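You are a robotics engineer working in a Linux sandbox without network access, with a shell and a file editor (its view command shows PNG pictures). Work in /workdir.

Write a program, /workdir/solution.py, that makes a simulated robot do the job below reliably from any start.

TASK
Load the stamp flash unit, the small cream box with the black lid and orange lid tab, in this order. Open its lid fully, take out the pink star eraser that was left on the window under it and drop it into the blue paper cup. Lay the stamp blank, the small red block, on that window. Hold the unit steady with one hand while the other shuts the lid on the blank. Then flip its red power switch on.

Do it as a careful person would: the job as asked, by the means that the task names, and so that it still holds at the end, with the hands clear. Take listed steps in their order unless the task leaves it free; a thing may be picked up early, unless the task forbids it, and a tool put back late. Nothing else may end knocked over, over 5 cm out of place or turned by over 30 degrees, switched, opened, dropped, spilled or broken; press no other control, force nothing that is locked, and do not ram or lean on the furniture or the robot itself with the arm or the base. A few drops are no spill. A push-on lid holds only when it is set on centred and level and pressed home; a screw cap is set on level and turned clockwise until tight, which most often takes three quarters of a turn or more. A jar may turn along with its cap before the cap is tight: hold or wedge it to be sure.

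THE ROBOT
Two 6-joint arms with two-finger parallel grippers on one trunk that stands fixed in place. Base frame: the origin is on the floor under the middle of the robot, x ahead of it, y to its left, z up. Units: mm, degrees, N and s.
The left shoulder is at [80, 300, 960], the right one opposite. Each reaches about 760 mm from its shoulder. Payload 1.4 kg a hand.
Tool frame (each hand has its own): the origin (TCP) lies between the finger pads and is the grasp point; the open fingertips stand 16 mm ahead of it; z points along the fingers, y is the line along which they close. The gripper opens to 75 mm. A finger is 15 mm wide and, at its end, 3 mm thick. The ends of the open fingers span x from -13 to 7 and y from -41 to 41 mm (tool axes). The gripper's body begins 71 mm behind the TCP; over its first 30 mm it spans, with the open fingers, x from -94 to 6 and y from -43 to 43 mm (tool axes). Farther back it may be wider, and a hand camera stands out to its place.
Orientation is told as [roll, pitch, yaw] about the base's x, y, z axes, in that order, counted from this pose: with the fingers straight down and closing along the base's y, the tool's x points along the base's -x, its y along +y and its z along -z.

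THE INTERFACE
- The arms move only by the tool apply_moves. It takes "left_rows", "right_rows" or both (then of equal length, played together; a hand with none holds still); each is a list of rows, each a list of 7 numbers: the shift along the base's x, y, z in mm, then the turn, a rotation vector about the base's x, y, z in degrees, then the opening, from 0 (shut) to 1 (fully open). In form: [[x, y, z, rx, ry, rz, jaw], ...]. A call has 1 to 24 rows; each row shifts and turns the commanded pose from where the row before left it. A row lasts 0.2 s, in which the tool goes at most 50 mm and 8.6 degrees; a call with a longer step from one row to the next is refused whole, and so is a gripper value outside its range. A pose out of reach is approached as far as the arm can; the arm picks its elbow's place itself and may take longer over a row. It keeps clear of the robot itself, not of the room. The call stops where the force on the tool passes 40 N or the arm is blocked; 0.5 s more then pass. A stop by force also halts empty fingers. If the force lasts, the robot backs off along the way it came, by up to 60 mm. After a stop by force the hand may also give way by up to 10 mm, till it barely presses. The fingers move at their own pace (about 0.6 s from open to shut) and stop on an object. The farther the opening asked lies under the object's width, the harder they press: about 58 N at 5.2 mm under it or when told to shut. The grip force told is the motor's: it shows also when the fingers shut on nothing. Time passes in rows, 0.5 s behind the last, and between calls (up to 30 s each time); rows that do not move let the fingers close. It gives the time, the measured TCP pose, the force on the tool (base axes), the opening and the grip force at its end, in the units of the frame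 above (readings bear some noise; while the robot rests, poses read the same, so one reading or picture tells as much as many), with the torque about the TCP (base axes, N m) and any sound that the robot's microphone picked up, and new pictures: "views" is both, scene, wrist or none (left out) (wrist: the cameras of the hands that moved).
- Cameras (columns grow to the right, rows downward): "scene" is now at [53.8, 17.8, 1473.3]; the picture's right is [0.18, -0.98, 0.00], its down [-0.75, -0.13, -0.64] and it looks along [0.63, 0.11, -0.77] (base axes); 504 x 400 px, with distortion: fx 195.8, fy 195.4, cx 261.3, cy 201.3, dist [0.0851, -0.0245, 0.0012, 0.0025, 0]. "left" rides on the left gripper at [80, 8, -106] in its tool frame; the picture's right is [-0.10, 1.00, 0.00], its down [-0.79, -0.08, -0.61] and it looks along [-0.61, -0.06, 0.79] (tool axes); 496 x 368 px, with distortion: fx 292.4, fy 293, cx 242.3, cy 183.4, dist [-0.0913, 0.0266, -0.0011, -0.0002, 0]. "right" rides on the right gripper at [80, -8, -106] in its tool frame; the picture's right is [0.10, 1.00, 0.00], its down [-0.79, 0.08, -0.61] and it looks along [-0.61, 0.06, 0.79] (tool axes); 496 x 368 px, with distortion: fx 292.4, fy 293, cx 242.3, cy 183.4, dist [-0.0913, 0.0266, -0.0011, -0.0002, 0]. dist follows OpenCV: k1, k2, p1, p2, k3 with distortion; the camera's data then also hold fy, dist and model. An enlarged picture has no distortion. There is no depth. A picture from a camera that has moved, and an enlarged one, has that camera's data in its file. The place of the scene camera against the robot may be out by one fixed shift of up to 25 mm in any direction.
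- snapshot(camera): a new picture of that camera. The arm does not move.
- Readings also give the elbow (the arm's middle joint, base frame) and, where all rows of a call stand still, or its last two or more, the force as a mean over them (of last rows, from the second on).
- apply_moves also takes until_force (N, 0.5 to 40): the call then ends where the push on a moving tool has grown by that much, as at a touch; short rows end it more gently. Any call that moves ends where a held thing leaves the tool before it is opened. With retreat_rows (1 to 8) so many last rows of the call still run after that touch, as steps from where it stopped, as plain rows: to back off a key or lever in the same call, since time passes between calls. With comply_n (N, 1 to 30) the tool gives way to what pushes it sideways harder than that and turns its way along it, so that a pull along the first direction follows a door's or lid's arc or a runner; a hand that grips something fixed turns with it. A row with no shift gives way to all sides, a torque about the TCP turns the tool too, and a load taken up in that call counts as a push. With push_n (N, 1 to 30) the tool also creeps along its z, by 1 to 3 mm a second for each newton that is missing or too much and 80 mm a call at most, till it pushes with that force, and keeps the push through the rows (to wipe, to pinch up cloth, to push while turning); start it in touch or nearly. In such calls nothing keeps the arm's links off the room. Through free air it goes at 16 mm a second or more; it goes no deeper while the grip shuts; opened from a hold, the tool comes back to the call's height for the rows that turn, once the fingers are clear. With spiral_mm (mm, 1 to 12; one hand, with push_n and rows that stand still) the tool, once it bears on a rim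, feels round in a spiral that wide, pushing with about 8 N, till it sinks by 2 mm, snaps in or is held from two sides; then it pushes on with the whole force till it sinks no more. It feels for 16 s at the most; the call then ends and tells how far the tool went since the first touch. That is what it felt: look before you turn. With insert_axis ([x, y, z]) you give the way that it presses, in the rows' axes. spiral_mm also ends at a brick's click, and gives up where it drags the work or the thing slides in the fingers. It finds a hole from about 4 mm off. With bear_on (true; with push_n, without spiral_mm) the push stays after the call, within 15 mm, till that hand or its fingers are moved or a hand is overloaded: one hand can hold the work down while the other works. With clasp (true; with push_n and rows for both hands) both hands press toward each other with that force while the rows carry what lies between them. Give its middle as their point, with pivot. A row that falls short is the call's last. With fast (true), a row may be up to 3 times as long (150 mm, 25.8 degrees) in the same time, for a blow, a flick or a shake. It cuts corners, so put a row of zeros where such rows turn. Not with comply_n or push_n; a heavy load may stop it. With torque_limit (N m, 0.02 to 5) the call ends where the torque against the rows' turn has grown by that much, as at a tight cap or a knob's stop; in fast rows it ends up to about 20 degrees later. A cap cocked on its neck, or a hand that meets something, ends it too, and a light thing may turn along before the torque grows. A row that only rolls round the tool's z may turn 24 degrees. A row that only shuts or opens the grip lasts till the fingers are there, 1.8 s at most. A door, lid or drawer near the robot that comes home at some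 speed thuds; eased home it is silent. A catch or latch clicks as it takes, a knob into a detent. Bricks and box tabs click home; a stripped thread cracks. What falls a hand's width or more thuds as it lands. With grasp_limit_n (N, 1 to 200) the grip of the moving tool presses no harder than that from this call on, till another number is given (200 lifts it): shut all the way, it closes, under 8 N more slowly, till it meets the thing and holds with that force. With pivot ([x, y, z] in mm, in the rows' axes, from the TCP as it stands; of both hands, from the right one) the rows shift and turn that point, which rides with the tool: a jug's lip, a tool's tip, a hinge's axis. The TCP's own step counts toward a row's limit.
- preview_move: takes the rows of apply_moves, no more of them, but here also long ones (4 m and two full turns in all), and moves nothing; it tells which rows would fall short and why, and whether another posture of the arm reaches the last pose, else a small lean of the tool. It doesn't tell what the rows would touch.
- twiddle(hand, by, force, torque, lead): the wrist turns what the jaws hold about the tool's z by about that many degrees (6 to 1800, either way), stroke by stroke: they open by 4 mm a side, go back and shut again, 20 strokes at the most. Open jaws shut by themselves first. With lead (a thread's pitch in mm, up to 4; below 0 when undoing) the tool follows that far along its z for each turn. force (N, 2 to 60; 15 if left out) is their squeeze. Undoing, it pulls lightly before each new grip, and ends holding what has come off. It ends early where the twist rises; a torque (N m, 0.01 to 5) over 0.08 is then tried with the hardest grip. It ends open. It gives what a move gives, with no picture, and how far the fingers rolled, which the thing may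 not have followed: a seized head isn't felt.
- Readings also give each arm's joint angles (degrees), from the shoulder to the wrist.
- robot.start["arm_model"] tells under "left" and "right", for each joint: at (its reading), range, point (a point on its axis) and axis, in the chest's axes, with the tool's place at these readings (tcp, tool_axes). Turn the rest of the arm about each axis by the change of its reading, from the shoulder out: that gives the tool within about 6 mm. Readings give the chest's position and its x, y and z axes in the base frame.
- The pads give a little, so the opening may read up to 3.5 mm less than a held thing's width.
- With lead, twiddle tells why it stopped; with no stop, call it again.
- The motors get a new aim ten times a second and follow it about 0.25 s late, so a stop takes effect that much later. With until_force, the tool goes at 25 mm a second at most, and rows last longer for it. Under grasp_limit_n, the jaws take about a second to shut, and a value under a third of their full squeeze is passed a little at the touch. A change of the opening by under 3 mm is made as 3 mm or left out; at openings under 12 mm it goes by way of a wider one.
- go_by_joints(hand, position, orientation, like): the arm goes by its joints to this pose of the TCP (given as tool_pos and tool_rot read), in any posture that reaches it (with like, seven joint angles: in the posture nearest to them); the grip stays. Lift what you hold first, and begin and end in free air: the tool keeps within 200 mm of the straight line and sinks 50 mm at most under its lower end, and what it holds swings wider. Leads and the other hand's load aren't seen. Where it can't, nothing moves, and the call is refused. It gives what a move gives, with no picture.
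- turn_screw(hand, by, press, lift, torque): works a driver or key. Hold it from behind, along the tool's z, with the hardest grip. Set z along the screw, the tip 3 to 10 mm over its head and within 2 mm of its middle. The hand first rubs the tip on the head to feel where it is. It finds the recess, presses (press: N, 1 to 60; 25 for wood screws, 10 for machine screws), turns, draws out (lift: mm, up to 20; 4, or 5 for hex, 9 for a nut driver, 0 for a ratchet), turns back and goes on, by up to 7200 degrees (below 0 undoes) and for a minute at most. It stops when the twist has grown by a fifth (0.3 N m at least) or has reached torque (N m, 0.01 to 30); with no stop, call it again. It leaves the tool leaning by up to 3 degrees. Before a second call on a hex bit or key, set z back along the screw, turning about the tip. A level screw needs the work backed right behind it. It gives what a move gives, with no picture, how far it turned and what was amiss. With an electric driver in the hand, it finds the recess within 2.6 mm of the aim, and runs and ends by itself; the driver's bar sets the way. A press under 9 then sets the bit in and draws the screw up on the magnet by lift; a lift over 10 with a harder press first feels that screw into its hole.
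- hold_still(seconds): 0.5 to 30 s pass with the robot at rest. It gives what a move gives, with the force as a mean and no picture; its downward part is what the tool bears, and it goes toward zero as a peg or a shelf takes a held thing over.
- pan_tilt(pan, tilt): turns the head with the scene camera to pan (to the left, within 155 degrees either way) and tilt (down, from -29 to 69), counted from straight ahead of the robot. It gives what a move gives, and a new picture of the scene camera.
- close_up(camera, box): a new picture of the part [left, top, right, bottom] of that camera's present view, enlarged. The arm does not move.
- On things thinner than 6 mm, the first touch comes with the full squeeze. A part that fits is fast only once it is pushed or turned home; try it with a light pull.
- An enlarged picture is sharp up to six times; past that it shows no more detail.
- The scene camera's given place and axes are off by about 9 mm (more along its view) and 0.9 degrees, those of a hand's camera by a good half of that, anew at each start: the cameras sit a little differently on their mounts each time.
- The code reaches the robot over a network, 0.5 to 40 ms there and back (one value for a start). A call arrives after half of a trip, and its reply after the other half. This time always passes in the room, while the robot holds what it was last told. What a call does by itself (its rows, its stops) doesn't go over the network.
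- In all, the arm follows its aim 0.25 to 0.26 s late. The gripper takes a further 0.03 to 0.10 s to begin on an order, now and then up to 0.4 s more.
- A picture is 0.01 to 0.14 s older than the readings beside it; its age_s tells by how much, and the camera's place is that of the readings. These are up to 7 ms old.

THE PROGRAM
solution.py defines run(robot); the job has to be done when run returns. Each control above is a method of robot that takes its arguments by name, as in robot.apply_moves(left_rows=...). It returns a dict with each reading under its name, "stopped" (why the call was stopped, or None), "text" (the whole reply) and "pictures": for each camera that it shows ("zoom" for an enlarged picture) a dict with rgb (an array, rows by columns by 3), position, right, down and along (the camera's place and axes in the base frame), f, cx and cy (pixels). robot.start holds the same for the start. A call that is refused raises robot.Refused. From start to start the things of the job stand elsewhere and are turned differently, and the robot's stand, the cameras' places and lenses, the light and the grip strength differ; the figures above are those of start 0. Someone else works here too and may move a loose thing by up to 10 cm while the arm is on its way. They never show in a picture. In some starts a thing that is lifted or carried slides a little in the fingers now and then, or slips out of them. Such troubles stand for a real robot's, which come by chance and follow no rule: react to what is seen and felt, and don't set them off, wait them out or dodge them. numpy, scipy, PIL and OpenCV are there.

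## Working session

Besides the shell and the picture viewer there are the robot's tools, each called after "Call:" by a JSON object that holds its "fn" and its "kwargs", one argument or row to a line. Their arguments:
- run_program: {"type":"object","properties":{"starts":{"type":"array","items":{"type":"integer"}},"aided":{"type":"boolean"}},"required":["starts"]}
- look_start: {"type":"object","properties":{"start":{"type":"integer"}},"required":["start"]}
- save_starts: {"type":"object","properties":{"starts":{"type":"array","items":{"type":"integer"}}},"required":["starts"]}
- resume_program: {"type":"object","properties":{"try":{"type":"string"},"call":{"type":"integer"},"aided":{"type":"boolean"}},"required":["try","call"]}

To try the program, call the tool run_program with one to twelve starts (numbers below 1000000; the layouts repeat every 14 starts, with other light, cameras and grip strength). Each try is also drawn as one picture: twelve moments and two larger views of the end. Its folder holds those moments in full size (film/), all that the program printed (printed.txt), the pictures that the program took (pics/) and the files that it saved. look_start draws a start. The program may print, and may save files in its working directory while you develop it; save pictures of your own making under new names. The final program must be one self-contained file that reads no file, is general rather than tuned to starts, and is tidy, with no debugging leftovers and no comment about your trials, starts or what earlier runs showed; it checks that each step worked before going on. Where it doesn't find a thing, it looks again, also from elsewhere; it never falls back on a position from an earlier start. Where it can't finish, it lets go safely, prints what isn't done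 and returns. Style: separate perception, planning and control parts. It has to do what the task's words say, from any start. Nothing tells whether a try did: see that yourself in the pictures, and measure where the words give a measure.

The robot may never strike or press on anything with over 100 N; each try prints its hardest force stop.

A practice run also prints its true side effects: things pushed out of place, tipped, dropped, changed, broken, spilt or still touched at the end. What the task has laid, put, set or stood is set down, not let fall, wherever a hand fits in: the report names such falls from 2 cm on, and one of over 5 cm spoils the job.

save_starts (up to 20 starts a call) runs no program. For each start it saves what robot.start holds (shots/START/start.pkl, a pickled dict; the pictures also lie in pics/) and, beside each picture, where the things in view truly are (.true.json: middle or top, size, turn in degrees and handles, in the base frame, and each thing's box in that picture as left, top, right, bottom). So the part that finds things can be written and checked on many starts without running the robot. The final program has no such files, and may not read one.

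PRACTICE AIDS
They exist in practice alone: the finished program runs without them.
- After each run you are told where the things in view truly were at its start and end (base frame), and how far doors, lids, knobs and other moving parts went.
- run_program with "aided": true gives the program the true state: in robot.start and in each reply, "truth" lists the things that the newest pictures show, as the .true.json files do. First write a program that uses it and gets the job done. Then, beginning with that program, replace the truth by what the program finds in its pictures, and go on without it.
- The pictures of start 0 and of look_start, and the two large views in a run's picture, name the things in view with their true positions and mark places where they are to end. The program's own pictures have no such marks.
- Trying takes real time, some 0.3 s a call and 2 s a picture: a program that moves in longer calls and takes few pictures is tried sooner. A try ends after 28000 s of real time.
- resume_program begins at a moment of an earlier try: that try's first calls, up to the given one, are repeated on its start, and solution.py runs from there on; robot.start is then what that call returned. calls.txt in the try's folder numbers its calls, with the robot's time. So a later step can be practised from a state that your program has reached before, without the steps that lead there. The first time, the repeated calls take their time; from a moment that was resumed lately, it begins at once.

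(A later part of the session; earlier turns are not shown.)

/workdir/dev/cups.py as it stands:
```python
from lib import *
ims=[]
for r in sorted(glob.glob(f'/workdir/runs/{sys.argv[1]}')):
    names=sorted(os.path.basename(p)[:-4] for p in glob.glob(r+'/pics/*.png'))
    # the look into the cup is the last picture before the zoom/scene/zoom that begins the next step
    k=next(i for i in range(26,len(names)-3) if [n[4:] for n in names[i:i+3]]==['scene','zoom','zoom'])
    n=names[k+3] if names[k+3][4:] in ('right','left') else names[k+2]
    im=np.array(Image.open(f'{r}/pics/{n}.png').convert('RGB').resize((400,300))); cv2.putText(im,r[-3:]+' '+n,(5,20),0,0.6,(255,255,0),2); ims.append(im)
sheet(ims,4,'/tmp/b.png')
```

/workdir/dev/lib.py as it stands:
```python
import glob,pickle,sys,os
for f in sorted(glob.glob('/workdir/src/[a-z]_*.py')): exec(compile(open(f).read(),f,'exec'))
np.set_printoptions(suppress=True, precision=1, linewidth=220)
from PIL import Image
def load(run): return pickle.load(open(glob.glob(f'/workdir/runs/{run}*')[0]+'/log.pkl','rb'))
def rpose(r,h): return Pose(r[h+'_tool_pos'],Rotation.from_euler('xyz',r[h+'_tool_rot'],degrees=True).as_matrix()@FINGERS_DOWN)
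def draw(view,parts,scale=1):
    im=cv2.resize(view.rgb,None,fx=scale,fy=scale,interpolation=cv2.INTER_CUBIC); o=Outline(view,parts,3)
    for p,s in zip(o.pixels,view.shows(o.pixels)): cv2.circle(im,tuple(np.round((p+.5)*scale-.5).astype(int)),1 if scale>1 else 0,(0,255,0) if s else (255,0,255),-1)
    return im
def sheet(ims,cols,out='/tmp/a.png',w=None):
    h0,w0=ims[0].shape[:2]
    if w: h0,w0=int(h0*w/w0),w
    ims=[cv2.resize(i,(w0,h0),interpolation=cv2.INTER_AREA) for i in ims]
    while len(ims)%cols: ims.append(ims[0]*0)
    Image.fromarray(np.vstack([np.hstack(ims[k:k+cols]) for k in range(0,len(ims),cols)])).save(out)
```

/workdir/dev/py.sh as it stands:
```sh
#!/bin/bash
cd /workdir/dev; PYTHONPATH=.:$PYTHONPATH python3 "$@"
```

View /tmp/a.png

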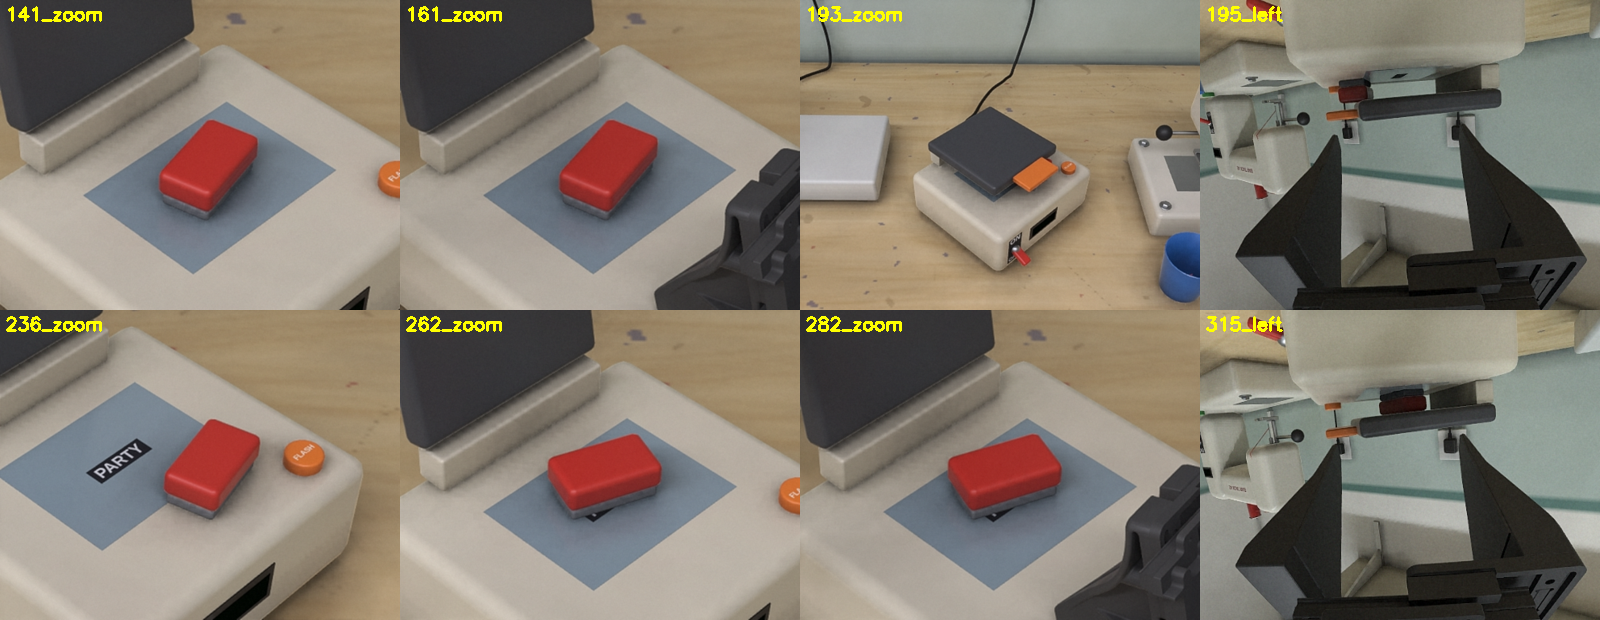

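View /tmp/b.png

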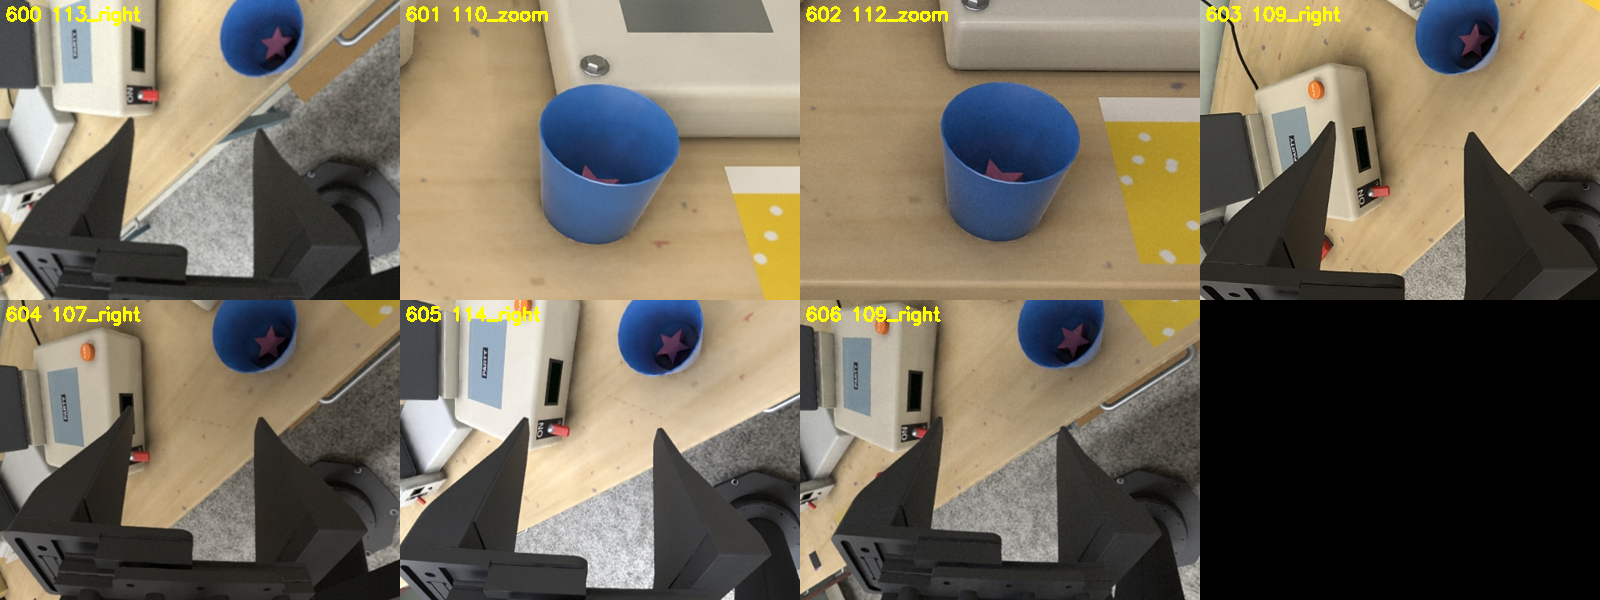

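Call:
{"fn": "run_program", "kwargs": {
  "starts": [607,608,609,610,611,612,613]
}}

```text
start 607: the program ran to its end; ended at 359 s after 204 calls; force stops 0; side effects: none; picture: runs/049_start607/film.png
truly, at the start (base frame, mm): flash unit lid middle [633.0, -87.0, 991.0], turned to -0.0 degrees (shut 0.0, open 100.0); treat cup middle [473.0, -353.0, 915.0], turned 45.0 degrees; stamp blank middle [479.0, 183.0, 891.0], turned 119.0 degrees; stamp flash unit middle [620.0, -100.0, 931.0], turned -45.0 degrees; stamp flash unit power switch middle [497.0, -124.0, 916.0], turned to -0.0 degrees (shut 0.0, open 48.0); sign pouch middle [470.0, 350.0, 881.0], turned -91.0 degrees; sign pouch middle [474.0, 344.0, 882.0], turned -93.0 degrees; bunting flag middle [475.0, -470.0, 880.0], its own corners [[410.0, -415.0, 880.0], [410.0, -525.0, 880.0], [540.0, -525.0, 880.0], [540.0, -415.0, 880.0]], 100% lying open; laminator power switch middle [580.0, 375.0, 934.0], turned to -0.0 degrees (shut 0.0, open 48.0); mini notebook drawer middle [581.0, 268.0, 759.0], slid to 0.0 (shut 0.0, open 315.0); heat bench ribbon spool drawer middle [581.0, -398.0, 759.0], slid to 0.0 (shut 0.0, open 315.0); stamp flash unit flash button middle [624.0, -195.0, 964.0], slid to -0.0 (shut 0.0, open 3.0); presser foot middle [660.0, -376.0, 995.0], slid to 30.0 (shut 0.0, open 30.0); laminator middle [710.0, 340.0, 960.0], turned -90.0 degrees; bar tack machine power switch middle [587.0, -620.0, 984.0], turned to -0.0 degrees (shut 0.0, open 48.0)
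truly, at the end (base frame, mm): flash unit lid middle [633.0, -87.0, 992.0], turned to 0.2 degrees (shut 0.0, open 100.0); treat cup middle [473.0, -353.0, 915.0], turned 45.0 degrees; stamp blank middle [624.0, -98.0, 971.0], turned 145.0 degrees; flash window top [622.0, -98.0, 960.0], turned -45.0 degrees; stamp flash unit middle [620.0, -100.0, 931.0], turned -45.0 degrees; stamp flash unit power switch middle [497.0, -123.0, 928.0], turned to 48.0 degrees (shut 0.0, open 48.0); sign pouch middle [470.0, 350.0, 881.0], turned -91.0 degrees; sign pouch middle [474.0, 344.0, 882.0], turned -93.0 degrees; bunting flag middle [475.0, -470.0, 880.0], its own corners [[410.0, -415.0, 880.0], [410.0, -525.0, 880.0], [540.0, -525.0, 880.0], [540.0, -415.0, 880.0]], 100% lying open; laminator power switch middle [580.0, 375.0, 934.0], turned to -0.0 degrees (shut 0.0, open 48.0); tacker needle bar middle [650.0, -405.0, 1026.0], slid to -0.0 (shut 0.0, open 40.0); bar tack machine sew button middle [582.0, -540.0, 934.0], slid to -0.0 (shut 0.0, open 3.0); presser foot middle [660.0, -376.0, 995.0], slid to 30.0 (shut 0.0, open 30.0); bar tack machine power switch middle [587.0, -620.0, 984.0], turned to -0.0 degrees (shut 0.0, open 48.0); thread reel middle [650.0, -540.0, 1154.0], turned -90.0 degrees; stamp flash unit flash button middle [624.0, -195.0, 964.0], slid to -0.0 (shut 0.0, open 3.0)
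truly, parts that move: flash unit lid turns from 0 (shut) to 100 (open) degrees: -0 at the start, -0 to 100 on the way, 0.2 at the end; stamp flash unit power switch turns from 0 (shut) to 48 (open) degrees: -0 at the start, -0 to 48 on the way, 48 at the end; laminator power switch turns from 0 (shut) to 48 (open) degrees: -0 at the start, -0 to -0 on the way, -0 at the end; mini notebook drawer slides from 0 (shut) to 315 (open) mm: 0 at the start, 0 to 0 on the way, 0 at the end; heat bench ribbon spool drawer slides from 0 (shut) to 315 (open) mm: 0 at the start, 0 to 0 on the way, 0 at the end; stamp flash unit flash button slides from 0 (shut) to 3 (open) mm: -0 at the start, -0 to -0 on the way, -0 at the end; presser foot slides from 0 (shut) to 30 (open) mm: 30 at the start, 30 to 30 on the way, 30 at the end; bar tack machine power switch turns from 0 (shut) to 48 (open) degrees: -0 at the start, -0 to -0 on the way, -0 at the end
Done: the eraser is in the cup, the blank lies under the shut lid, and the unit is on.

start 608: the program ran to its end; ended at 393 s after 226 calls; force stops 0; side effects: none; picture: runs/049_start608/film.png
truly, at the start (base frame, mm): flash unit lid middle [683.0, -87.0, 991.0], turned to -0.0 degrees (shut 0.0, open 100.0); treat cup middle [510.0, -348.0, 915.0], turned 73.0 degrees; stamp blank middle [534.0, 76.0, 891.0], turned -30.0 degrees; stamp flash unit middle [670.0, -100.0, 931.0], turned -45.0 degrees; stamp flash unit power switch middle [547.0, -124.0, 916.0], turned to -0.0 degrees (shut 0.0, open 48.0); sign pouch middle [520.0, 350.0, 881.0], turned -91.0 degrees; sign pouch middle [524.0, 344.0, 882.0], turned -93.0 degrees; mini notebook drawer middle [631.0, 268.0, 759.0], slid to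 0.0 (shut 0.0, open 315.0); bunting flag middle [525.0, -470.0, 880.0], its own corners [[460.0, -415.0, 880.0], [460.0, -525.0, 880.0], [590.0, -525.0, 880.0], [590.0, -415.0, 880.0]], 100% lying open; heat bench ribbon spool drawer middle [631.0, -398.0, 759.0], slid to 0.0 (shut 0.0, open 315.0); laminator middle [760.0, 340.0, 960.0], turned -90.0 degrees; stamp flash unit flash button middle [674.0, -195.0, 964.0], slid to -0.0 (shut 0.0, open 3.0); bar tack machine sew button middle [632.0, -540.0, 934.0], slid to -0.0 (shut 0.0, open 3.0); presser foot middle [710.0, -376.0, 995.0], slid to 30.0 (shut 0.0, open 30.0)
truly, at the end (base frame, mm): flash unit lid middle [683.0, -87.0, 992.0], turned to 0.2 degrees (shut 0.0, open 100.0); treat cup middle [510.0, -348.0, 915.0], turned 73.0 degrees; stamp blank middle [674.0, -97.0, 971.0], turned -69.0 degrees; flash window top [672.0, -98.0, 960.0], turned -45.0 degrees; stamp flash unit middle [670.0, -100.0, 931.0], turned -45.0 degrees; stamp flash unit power switch middle [547.0, -124.0, 928.0], turned to 47.6 degrees (shut 0.0, open 48.0); sign pouch middle [520.0, 350.0, 881.0], turned -91.0 degrees; sign pouch middle [524.0, 344.0, 882.0], turned -93.0 degrees; bunting flag middle [525.0, -470.0, 880.0], its own corners [[460.0, -415.0, 880.0], [460.0, -525.0, 880.0], [590.0, -525.0, 880.0], [590.0, -415.0, 880.0]], 100% lying open; laminator power switch middle [630.0, 375.0, 934.0], turned to -0.0 degrees (shut 0.0, open 48.0); bar tack machine sew button middle [632.0, -540.0, 934.0], slid to -0.0 (shut 0.0, open 3.0); tacker needle bar middle [700.0, -405.0, 1026.0], slid to -0.0 (shut 0.0, open 40.0); bar tack machine power switch middle [637.0, -620.0, 984.0], turned to -0.0 degrees (shut 0.0, open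 48.0); presser foot middle [710.0, -376.0, 995.0], slid to 30.0 (shut 0.0, open 30.0); thread reel middle [700.0, -540.0, 1154.0], turned -90.0 degrees; stamp flash unit flash button middle [674.0, -195.0, 964.0], slid to -0.0 (shut 0.0, open 3.0)
truly, parts that move: flash unit lid turns from 0 (shut) to 100 (open) degrees: -0 at the start, -0 to 100 on the way, 0.2 at the end; stamp flash unit power switch turns from 0 (shut) to 48 (open) degrees: -0 at the start, -0 to 47.6 on the way, 47.6 at the end; mini notebook drawer slides from 0 (shut) to 315 (open) mm: 0 at the start, 0 to 0 on the way, 0 at the end; heat bench ribbon spool drawer slides from 0 (shut) to 315 (open) mm: 0 at the start, 0 to 0 on the way, 0 at the end; stamp flash unit flash button slides from 0 (shut) to 3 (open) mm: -0 at the start, -0 to -0 on the way, -0 at the end; bar tack machine sew button slides from 0 (shut) to 3 (open) mm: -0 at the start, -0 to -0 on the way, -0 at the end; presser foot slides from 0 (shut) to 30 (open) mm: 30 at the start, 30 to 30 on the way, 30 at the end; laminator power switch turns from 0 (shut) to 48 (open) degrees: -0 at the start, -0 to -0 on the way, -0 at the end
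lay_blank: the right hand does not see the blank where it was
Done: the eraser is in the cup, the blank lies under the shut lid, and the unit is on.

start 609: the program ran to its end; ended at 363 s after 204 calls; force stops 0; side effects: none; picture: runs/049_start609/film.png
truly, at the start (base frame, mm): flash unit lid middle [683.0, -37.0, 991.0], turned to -0.0 degrees (shut 0.0, open 100.0); treat cup middle [564.0, -260.0, 915.0], turned 105.0 degrees; stamp blank middle [598.0, 137.0, 891.0], turned -36.0 degrees; stamp flash unit middle [670.0, -50.0, 931.0], turned -45.0 degrees; stamp flash unit power switch middle [547.0, -74.0, 916.0], turned to -0.0 degrees (shut 0.0, open 48.0); sign pouch middle [524.0, 394.0, 882.0], turned -93.0 degrees; sign pouch middle [520.0, 400.0, 881.0], turned -91.0 degrees; bunting flag middle [525.0, -420.0, 880.0], its own corners [[460.0, -365.0, 880.0], [460.0, -475.0, 880.0], [590.0, -475.0, 880.0], [590.0, -365.0, 880.0]], 100% lying open; mini notebook drawer middle [631.0, 318.0, 759.0], slid to 0.0 (shut 0.0, open 315.0); heat bench ribbon spool drawer middle [631.0, -348.0, 759.0], slid to 0.0 (shut 0.0, open 315.0); stamp flash unit flash button middle [674.0, -145.0, 964.0], slid to -0.0 (shut 0.0, open 3.0); presser foot middle [710.0, -326.0, 995.0], slid to 30.0 (shut 0.0, open 30.0); bar tack machine power switch middle [637.0, -570.0, 984.0], turned to -0.0 degrees (shut 0.0, open 48.0); laminator middle [760.0, 390.0, 960.0], turned -90.0 degrees; thread reel middle [700.0, -490.0, 1154.0], turned -90.0 degrees
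truly, at the end (base frame, mm): flash unit lid middle [683.0, -37.0, 992.0], turned to 0.2 degrees (shut 0.0, open 100.0); treat cup middle [564.0, -260.0, 915.0], turned 105.0 degrees; stamp blank middle [673.0, -46.0, 971.0], turned -30.0 degrees; flash window top [672.0, -48.0, 960.0], turned -45.0 degrees; stamp flash unit middle [670.0, -50.0, 931.0], turned -45.0 degrees; stamp flash unit power switch middle [548.0, -73.0, 928.0], turned to 48.0 degrees (shut 0.0, open 48.0); sign pouch middle [520.0, 400.0, 881.0], turned -91.0 degrees; sign pouch middle [524.0, 394.0, 882.0], turned -93.0 degrees; bunting flag middle [525.0, -420.0, 880.0], its own corners [[460.0, -365.0, 880.0], [460.0, -475.0, 880.0], [590.0, -475.0, 880.0], [590.0, -365.0, 880.0]], 100% lying open; laminator power switch middle [630.0, 425.0, 934.0], turned to -0.0 degrees (shut 0.0, open 48.0); bar tack machine sew button middle [632.0, -490.0, 934.0], slid to -0.0 (shut 0.0, open 3.0); bar tack machine power switch middle [637.0, -570.0, 984.0], turned to -0.0 degrees (shut 0.0, open 48.0); tacker needle bar middle [700.0, -355.0, 1026.0], slid to -0.0 (shut 0.0, open 40.0); thread reel middle [700.0, -490.0, 1154.0], turned -90.0 degrees; presser foot middle [710.0, -326.0, 995.0], slid to 30.0 (shut 0.0, open 30.0); stamp flash unit flash button middle [674.0, -145.0, 964.0], slid to -0.0 (shut 0.0, open 3.0)
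truly, parts that move: flash unit lid turns from 0 (shut) to 100 (open) degrees: -0 at the start, -0 to 100 on the way, 0.2 at the end; stamp flash unit power switch turns from 0 (shut) to 48 (open) degrees: -0 at the start, -0 to 48 on the way, 48 at the end; mini notebook drawer slides from 0 (shut) to 315 (open) mm: 0 at the start, 0 to 0 on the way, 0 at the end; heat bench ribbon spool drawer slides from 0 (shut) to 315 (open) mm: 0 at the start, 0 to 0 on the way, 0 at the end; stamp flash unit flash button slides from 0 (shut) to 3 (open) mm: -0 at the start, -0 to -0 on the way, -0 at the end; presser foot slides from 0 (shut) to 30 (open) mm: 30 at the start, 30 to 30 on the way, 30 at the end; bar tack machine power switch turns from 0 (shut) to 48 (open) degrees: -0 at the start, -0 to -0 on the way, -0 at the end; laminator power switch turns from 0 (shut) to 48 (open) degrees: -0 at the start, -0 to -0 on the way, -0 at the end
Done: the eraser is in the cup, the blank lies under the shut lid, and the unit is on.

start 610: the program ran to its end; ended at 367 s after 203 calls; force stops 0; side effects: none; picture: runs/049_start610/film.png
truly, at the start (base frame, mm): flash unit lid middle [733.0, 63.0, 991.0], turned to -0.0 degrees (shut 0.0, open 100.0); treat cup middle [587.0, -159.0, 915.0], turned -90.0 degrees; stamp blank middle [540.0, 217.0, 891.0], turned -143.0 degrees; stamp flash unit middle [720.0, 50.0, 931.0], turned -45.0 degrees; stamp flash unit power switch middle [597.0, 26.0, 916.0], turned to -0.0 degrees (shut 0.0, open 48.0); bunting flag middle [575.0, -320.0, 880.0], its own corners [[510.0, -265.0, 880.0], [510.0, -375.0, 880.0], [640.0, -375.0, 880.0], [640.0, -265.0, 880.0]], 100% lying open; sign pouch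 middle [574.0, 494.0, 882.0], turned -93.0 degrees; sign pouch middle [570.0, 500.0, 881.0], turned -91.0 degrees; heat bench ribbon spool drawer middle [681.0, -248.0, 759.0], slid to 0.0 (shut 0.0, open 315.0); mini notebook drawer middle [681.0, 418.0, 759.0], slid to 0.0 (shut 0.0, open 315.0); bar tack machine power switch middle [687.0, -470.0, 984.0], turned to -0.0 degrees (shut 0.0, open 48.0); presser foot middle [760.0, -226.0, 995.0], slid to 30.0 (shut 0.0, open 30.0); stamp flash unit flash button middle [724.0, -45.0, 964.0], slid to -0.0 (shut 0.0, open 3.0)
truly, at the end (base frame, mm): flash unit lid middle [733.0, 63.0, 992.0], turned to 0.2 degrees (shut 0.0, open 100.0); treat cup middle [587.0, -159.0, 915.0], turned -90.0 degrees; stamp blank middle [719.0, 56.0, 971.0], turned 159.0 degrees; flash window top [722.0, 52.0, 960.0], turned -45.0 degrees; stamp flash unit middle [720.0, 50.0, 931.0], turned -45.0 degrees; stamp flash unit power switch middle [598.0, 27.0, 928.0], turned to 48.0 degrees (shut 0.0, open 48.0); bunting flag middle [575.0, -320.0, 880.0], its own corners [[510.0, -265.0, 880.0], [510.0, -375.0, 880.0], [640.0, -375.0, 880.0], [640.0, -265.0, 880.0]], 100% lying open; sign pouch middle [570.0, 500.0, 881.0], turned -91.0 degrees; sign pouch middle [574.0, 494.0, 882.0], turned -93.0 degrees; bar tack machine power switch middle [687.0, -470.0, 984.0], turned to -0.0 degrees (shut 0.0, open 48.0); bar tack machine sew button middle [682.0, -390.0, 934.0], slid to -0.0 (shut 0.0, open 3.0); laminator power switch middle [680.0, 525.0, 934.0], turned to -0.0 degrees (shut 0.0, open 48.0); thread reel middle [750.0, -390.0, 1154.0], turned -90.0 degrees; tacker needle bar middle [750.0, -255.0, 1026.0], slid to -0.0 (shut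 0.0, open 40.0); tacker handwheel middle [750.0, -523.0, 1085.0], turned to 0.0 degrees (shut 0.0, open 360.0)
truly, parts that move: flash unit lid turns from 0 (shut) to 100 (open) degrees: -0 at the start, -0 to 100 on the way, 0.2 at the end; stamp flash unit power switch turns from 0 (shut) to 48 (open) degrees: -0 at the start, -0 to 48 on the way, 48 at the end; heat bench ribbon spool drawer slides from 0 (shut) to 315 (open) mm: 0 at the start, 0 to 0 on the way, 0 at the end; mini notebook drawer slides from 0 (shut) to 315 (open) mm: 0 at the start, 0 to 0 on the way, 0 at the end; bar tack machine power switch turns from 0 (shut) to 48 (open) degrees: -0 at the start, -0 to -0 on the way, -0 at the end; presser foot slides from 0 (shut) to 30 (open) mm: 30 at the start, 30 to 30 on the way, 30 at the end; stamp flash unit flash button slides from 0 (shut) to 3 (open) mm: -0 at the start, -0 to -0 on the way, -0 at the end; laminator power switch turns from 0 (shut) to 48 (open) degrees: -0 at the start, -0 to -0 on the way, -0 at the end
Done: the eraser is in the cup, the blank lies under the shut lid, and the unit is on.

start 611: the program ran to its end; ended at 379 s after 216 calls; force stops 0; side effects: none; picture: runs/049_start611/film.png
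truly, at the start (base frame, mm): flash unit lid middle [633.0, 63.0, 991.0], turned to -0.0 degrees (shut 0.0, open 100.0); treat cup middle [502.0, -200.0, 915.0], turned 37.0 degrees; stamp blank middle [435.0, 272.0, 891.0], turned 107.0 degrees; stamp flash unit middle [620.0, 50.0, 931.0], turned -45.0 degrees; stamp flash unit power switch middle [497.0, 26.0, 916.0], turned to -0.0 degrees (shut 0.0, open 48.0); bunting flag middle [475.0, -320.0, 880.0], its own corners [[410.0, -265.0, 880.0], [410.0, -375.0, 880.0], [540.0, -375.0, 880.0], [540.0, -265.0, 880.0]], 100% lying open; sign pouch middle [474.0, 494.0, 882.0], turned -93.0 degrees; sign pouch middle [470.0, 500.0, 881.0], turned -91.0 degrees; heat bench ribbon spool drawer middle [581.0, -248.0, 759.0], slid to 0.0 (shut 0.0, open 315.0); mini notebook drawer middle [581.0, 418.0, 759.0], slid to 0.0 (shut 0.0, open 315.0); bar tack machine power switch middle [587.0, -470.0, 984.0], turned to -0.0 degrees (shut 0.0, open 48.0); laminator power switch middle [580.0, 525.0, 934.0], turned to -0.0 degrees (shut 0.0, open 48.0); presser foot middle [660.0, -226.0, 995.0], slid to 30.0 (shut 0.0, open 30.0); stamp flash unit flash button middle [624.0, -45.0, 964.0], slid to -0.0 (shut 0.0, open 3.0); thread reel middle [650.0, -390.0, 1154.0], turned -90.0 degrees
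truly, at the end (base frame, mm): flash unit lid middle [633.0, 63.0, 992.0], turned to 0.3 degrees (shut 0.0, open 100.0); treat cup middle [502.0, -200.0, 915.0], turned 36.0 degrees; stamp blank middle [627.0, 54.0, 971.0], turned 66.0 degrees; flash window top [622.0, 52.0, 960.0], turned -45.0 degrees; stamp flash unit middle [620.0, 50.0, 931.0], turned -45.0 degrees; stamp flash unit power switch middle [497.0, 26.0, 928.0], turned to 47.4 degrees (shut 0.0, open 48.0); bunting flag middle [475.0, -320.0, 880.0], its own corners [[410.0, -265.0, 880.0], [410.0, -375.0, 880.0], [540.0, -375.0, 880.0], [540.0, -265.0, 880.0]], 100% lying open; sign pouch middle [474.0, 494.0, 882.0], turned -93.0 degrees; sign pouch middle [470.0, 500.0, 881.0], turned -91.0 degrees; bar tack machine power switch middle [587.0, -470.0, 984.0], turned to -0.0 degrees (shut 0.0, open 48.0); bar tack machine sew button middle [582.0, -390.0, 934.0], slid to -0.0 (shut 0.0, open 3.0); laminator power switch middle [580.0, 525.0, 934.0], turned to -0.0 degrees (shut 0.0, open 48.0); thread reel middle [650.0, -390.0, 1154.0], turned -90.0 degrees; tacker handwheel middle [650.0, -523.0, 1085.0], turned to 0.0 degrees (shut 0.0, open 360.0); tacker needle bar middle [650.0, -255.0, 1026.0], slid to -0.0 (shut 0.0, open 40.0); presser foot middle [660.0, -226.0, 995.0], slid to 30.0 (shut 0.0, open 30.0)
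truly, parts that move: flash unit lid turns from 0 (shut) to 100 (open) degrees: -0 at the start, -0 to 100 on the way, 0.3 at the end; stamp flash unit power switch turns from 0 (shut) to 48 (open) degrees: -0 at the start, -0 to 47.4 on the way, 47.4 at the end; heat bench ribbon spool drawer slides from 0 (shut) to 315 (open) mm: 0 at the start, 0 to 0 on the way, 0 at the end; mini notebook drawer slides from 0 (shut) to 315 (open) mm: 0 at the start, 0 to 0 on the way, 0 at the end; bar tack machine power switch turns from 0 (shut) to 48 (open) degrees: -0 at the start, -0 to -0 on the way, -0 at the end; laminator power switch turns from 0 (shut) to 48 (open) degrees: -0 at the start, -0 to -0 on the way, -0 at the end; presser foot slides from 0 (shut) to 30 (open) mm: 30 at the start, 30 to 30 on the way, 30 at the end; stamp flash unit flash button slides from 0 (shut) to 3 (open) mm: -0 at the start, -0 to -0 on the way, -0 at the end
lay_blank: the left hand does not see the blank where it was
Done: the eraser is in the cup, the blank lies under the shut lid, and the unit is on.

start 612: the program ran to its end; ended at 367 s after 208 calls; force stops 0; side effects: none; picture: runs/049_start612/film.png
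truly, at the start (base frame, mm): flash unit lid middle [633.0, -37.0, 991.0], turned to -0.0 degrees (shut 0.0, open 100.0); treat cup middle [468.0, -240.0, 915.0], turned 0.0 degrees; stamp blank middle [444.0, 141.0, 891.0], turned 136.0 degrees; stamp flash unit middle [620.0, -50.0, 931.0], turned -45.0 degrees; stamp flash unit power switch middle [497.0, -74.0, 916.0], turned to -0.0 degrees (shut 0.0, open 48.0); sign pouch middle [470.0, 400.0, 881.0], turned -91.0 degrees; sign pouch middle [474.0, 394.0, 882.0], turned -93.0 degrees; bunting flag middle [475.0, -420.0, 880.0], its own corners [[410.0, -365.0, 880.0], [410.0, -475.0, 880.0], [540.0, -475.0, 880.0], [540.0, -365.0, 880.0]], 100% lying open; mini notebook drawer middle [581.0, 318.0, 759.0], slid to 0.0 (shut 0.0, open 315.0); heat bench ribbon spool drawer middle [581.0, -348.0, 759.0], slid to 0.0 (shut 0.0, open 315.0); stamp flash unit flash button middle [624.0, -145.0, 964.0], slid to -0.0 (shut 0.0, open 3.0); presser foot middle [660.0, -326.0, 995.0], slid to 30.0 (shut 0.0, open 30.0); bar tack machine power switch middle [587.0, -570.0, 984.0], turned to -0.0 degrees (shut 0.0, open 48.0); laminator middle [710.0, 390.0, 960.0], turned -90.0 degrees
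truly, at the end (base frame, mm): flash unit lid middle [633.0, -37.0, 992.0], turned to 0.2 degrees (shut 0.0, open 100.0); treat cup middle [468.0, -240.0, 915.0], turned 0.0 degrees; stamp blank middle [625.0, -47.0, 971.0], turned 112.0 degrees; flash window top [622.0, -48.0, 960.0], turned -45.0 degrees; stamp flash unit middle [620.0, -50.0, 931.0], turned -45.0 degrees; stamp flash unit power switch middle [497.0, -73.0, 928.0], turned to 48.0 degrees (shut 0.0, open 48.0); sign pouch middle [470.0, 400.0, 881.0], turned -91.0 degrees; sign pouch middle [474.0, 394.0, 882.0], turned -93.0 degrees; bunting flag middle [475.0, -420.0, 880.0], its own corners [[410.0, -365.0, 880.0], [410.0, -475.0, 880.0], [540.0, -475.0, 880.0], [540.0, -365.0, 880.0]], 100% lying open; laminator power switch middle [580.0, 425.0, 934.0], turned to -0.0 degrees (shut 0.0, open 48.0); bar tack machine sew button middle [582.0, -490.0, 934.0], slid to -0.0 (shut 0.0, open 3.0); tacker needle bar middle [650.0, -355.0, 1026.0], slid to -0.0 (shut 0.0, open 40.0); bar tack machine power switch middle [587.0, -570.0, 984.0], turned to -0.0 degrees (shut 0.0, open 48.0); thread reel middle [650.0, -490.0, 1154.0], turned -90.0 degrees; presser foot middle [660.0, -326.0, 995.0], slid to 30.0 (shut 0.0, open 30.0); tacker handwheel middle [650.0, -623.0, 1085.0], turned to 0.0 degrees (shut 0.0, open 360.0)
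truly, parts that move: flash unit lid turns from 0 (shut) to 100 (open) degrees: -0 at the start, -0 to 100 on the way, 0.2 at the end; stamp flash unit power switch turns from 0 (shut) to 48 (open) degrees: -0 at the start, -0 to 48 on the way, 48 at the end; mini notebook drawer slides from 0 (shut) to 315 (open) mm: 0 at the start, 0 to 0 on the way, 0 at the end; heat bench ribbon spool drawer slides from 0 (shut) to 315 (open) mm: 0 at the start, 0 to 0 on the way, 0 at the end; stamp flash unit flash button slides from 0 (shut) to 3 (open) mm: -0 at the start, -0 to -0 on the way, -0 at the end; presser foot slides from 0 (shut) to 30 (open) mm: 30 at the start, 30 to 30 on the way, 30 at the end; bar tack machine power switch turns from 0 (shut) to 48 (open) degrees: -0 at the start, -0 to -0 on the way, -0 at the end; laminator power switch turns from 0 (shut) to 48 (open) degrees: -0 at the start, -0 to -0 on the way, -0 at the end
Done: the eraser is in the cup, the blank lies under the shut lid, and the unit is on.

start 613: the program ran to its end; ended at 372 s after 211 calls; force stops 0; side effects: none; picture: runs/049_start613/film.png
truly, at the start (base frame, mm): flash unit lid middle [683.0, -37.0, 991.0], turned to -0.0 degrees (shut 0.0, open 100.0); treat cup middle [542.0, -242.0, 915.0], turned 2.0 degrees; stamp blank middle [579.0, 131.0, 891.0], turned -49.0 degrees; stamp flash unit middle [670.0, -50.0, 931.0], turned -45.0 degrees; stamp flash unit power switch middle [547.0, -74.0, 916.0], turned to -0.0 degrees (shut 0.0, open 48.0); sign pouch middle [524.0, 394.0, 882.0], turned -93.0 degrees; sign pouch middle [520.0, 400.0, 881.0], turned -91.0 degrees; bunting flag middle [525.0, -420.0, 880.0], its own corners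 [[460.0, -365.0, 880.0], [460.0, -475.0, 880.0], [590.0, -475.0, 880.0], [590.0, -365.0, 880.0]], 100% lying open; mini notebook drawer middle [631.0, 318.0, 759.0], slid to 0.0 (shut 0.0, open 315.0); heat bench ribbon spool drawer middle [631.0, -348.0, 759.0], slid to 0.0 (shut 0.0, open 315.0); stamp flash unit flash button middle [674.0, -145.0, 964.0], slid to -0.0 (shut 0.0, open 3.0); presser foot middle [710.0, -326.0, 995.0], slid to 30.0 (shut 0.0, open 30.0); bar tack machine power switch middle [637.0, -570.0, 984.0], turned to -0.0 degrees (shut 0.0, open 48.0); laminator middle [760.0, 390.0, 960.0], turned -90.0 degrees; thread reel middle [700.0, -490.0, 1154.0], turned -90.0 degrees
truly, at the end (base frame, mm): flash unit lid middle [683.0, -37.0, 992.0], turned to 0.2 degrees (shut 0.0, open 100.0); treat cup middle [542.0, -242.0, 915.0], turned 2.0 degrees; stamp blank middle [674.0, -47.0, 971.0], turned -30.0 degrees; flash window top [672.0, -48.0, 960.0], turned -45.0 degrees; stamp flash unit middle [670.0, -50.0, 931.0], turned -45.0 degrees; stamp flash unit power switch middle [548.0, -73.0, 928.0], turned to 48.0 degrees (shut 0.0, open 48.0); bunting flag middle [525.0, -420.0, 880.0], its own corners [[460.0, -365.0, 880.0], [460.0, -475.0, 880.0], [590.0, -475.0, 880.0], [590.0, -365.0, 880.0]], 100% lying open; sign pouch middle [520.0, 400.0, 881.0], turned -91.0 degrees; sign pouch middle [524.0, 394.0, 882.0], turned -93.0 degrees; laminator power switch middle [630.0, 425.0, 934.0], turned to -0.0 degrees (shut 0.0, open 48.0); bar tack machine sew button middle [632.0, -490.0, 934.0], slid to -0.0 (shut 0.0, open 3.0); tacker needle bar middle [700.0, -355.0, 1026.0], slid to -0.0 (shut 0.0, open 40.0); bar tack machine power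 switch middle [637.0, -570.0, 984.0], turned to -0.0 degrees (shut 0.0, open 48.0); presser foot middle [710.0, -326.0, 995.0], slid to 30.0 (shut 0.0, open 30.0); thread reel middle [700.0, -490.0, 1154.0], turned -90.0 degrees; stamp flash unit flash button middle [674.0, -145.0, 964.0], slid to -0.0 (shut 0.0, open 3.0)
truly, parts that move: flash unit lid turns from 0 (shut) to 100 (open) degrees: -0 at the start, -0 to 100 on the way, 0.2 at the end; stamp flash unit power switch turns from 0 (shut) to 48 (open) degrees: -0 at the start, -0 to 48 on the way, 48 at the end; mini notebook drawer slides from 0 (shut) to 315 (open) mm: 0 at the start, 0 to 0 on the way, 0 at the end; heat bench ribbon spool drawer slides from 0 (shut) to 315 (open) mm: 0 at the start, 0 to 0 on the way, 0 at the end; stamp flash unit flash button slides from 0 (shut) to 3 (open) mm: -0 at the start, -0 to -0 on the way, -0 at the end; presser foot slides from 0 (shut) to 30 (open) mm: 30 at the start, 30 to 30 on the way, 30 at the end; bar tack machine power switch turns from 0 (shut) to 48 (open) degrees: -0 at the start, -0 to -0 on the way, -0 at the end; laminator power switch turns from 0 (shut) to 48 (open) degrees: -0 at the start, -0 to -0 on the way, -0 at the end
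Done: the eraser is in the cup, the blank lies under the shut lid, and the unit is on.
```

```bash
cd /workdir && md5sum solution.py dev/final_v4.py && dev/py.sh cups.py '049_*' && cat > /tmp/x.py <<'E'
from lib import *
import json
ims=[]
for s in (608,611):
    r=f'/workdir/runs/049_start{s}/pics/'
    names=sorted(os.path.basename(p)[:-4] for p in glob.glob(r+'*.png'))
    k=next(i for i in range(26,len(names)-3) if [n[4:] for n in names[i:i+3]]==['scene','zoom','zoom'])
    k=next(i for i in range(k+3,len(names)) if names[i][4:]=='scene')
    pick=names[k:k+10]; print(s,pick)
    for n in pick:
        im=np.array(Image.open(r+n+'.png').convert('RGB').resize((360,280))); cv2.putText(im,f'{s} {n}',(5,20),0,0.6,(255,255,0),2); ims.append(im)
sheet(ims,5,'/tmp/a.png')
ims=[]
for r in sorted(glob.glob('/workdir/runs/04[89]_*')):
    names=sorted(os.path.basename(p)[:-4] for p in glob.glob(r+'/pics/*.png'))
    k=max(i for i in range(len(names)-3) if [n[4:] for n in names[i:i+4]]==['right','scene','zoom','zoom'])
    im=np.array(Image.open(f'{r}/pics/{names[k+1]}.png').convert('RGB'))[70:290,120:400]; im=cv2.resize(im,(360,283),interpolation=cv2.INTER_CUBIC); cv2.putText(im,r[-3:]+' '+names[k+1],(5,20),0,0.6,(255,255,0),2); ims.append(im)
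sheet(ims,5,'/tmp/c.png')
E
dev/py.sh /tmp/x.py; cat runs/04[89]_*/printed.txt | sort | uniq -c; grep -nE "open\(|pickle|truth|start [0-9]|TODO|debug|imwrite" solution.py
```

```text
6b6ce84da393a0427e39a34d64a8ac1f  solution.py
6b6ce84da393a0427e39a34d64a8ac1f  dev/final_v4.py
608 ['120_scene', '121_zoom', '123_right', '127_right', '129_right', '131_right', '135_zoom', '136_scene', '137_zoom', '139_right']
611 ['121_scene', '122_zoom', '124_left', '128_left', '130_left', '133_zoom', '134_scene', '135_zoom', '137_left', '141_left']
     14 Done: the eraser is in the cup, the blank lies under the shut lid, and the unit is on.
      1 lay_blank: the left hand does not see the blank where it was
      1 lay_blank: the right hand does not see the blank where it was
      1 shut_lid: the blank is not seen under the lid where it was laid
```

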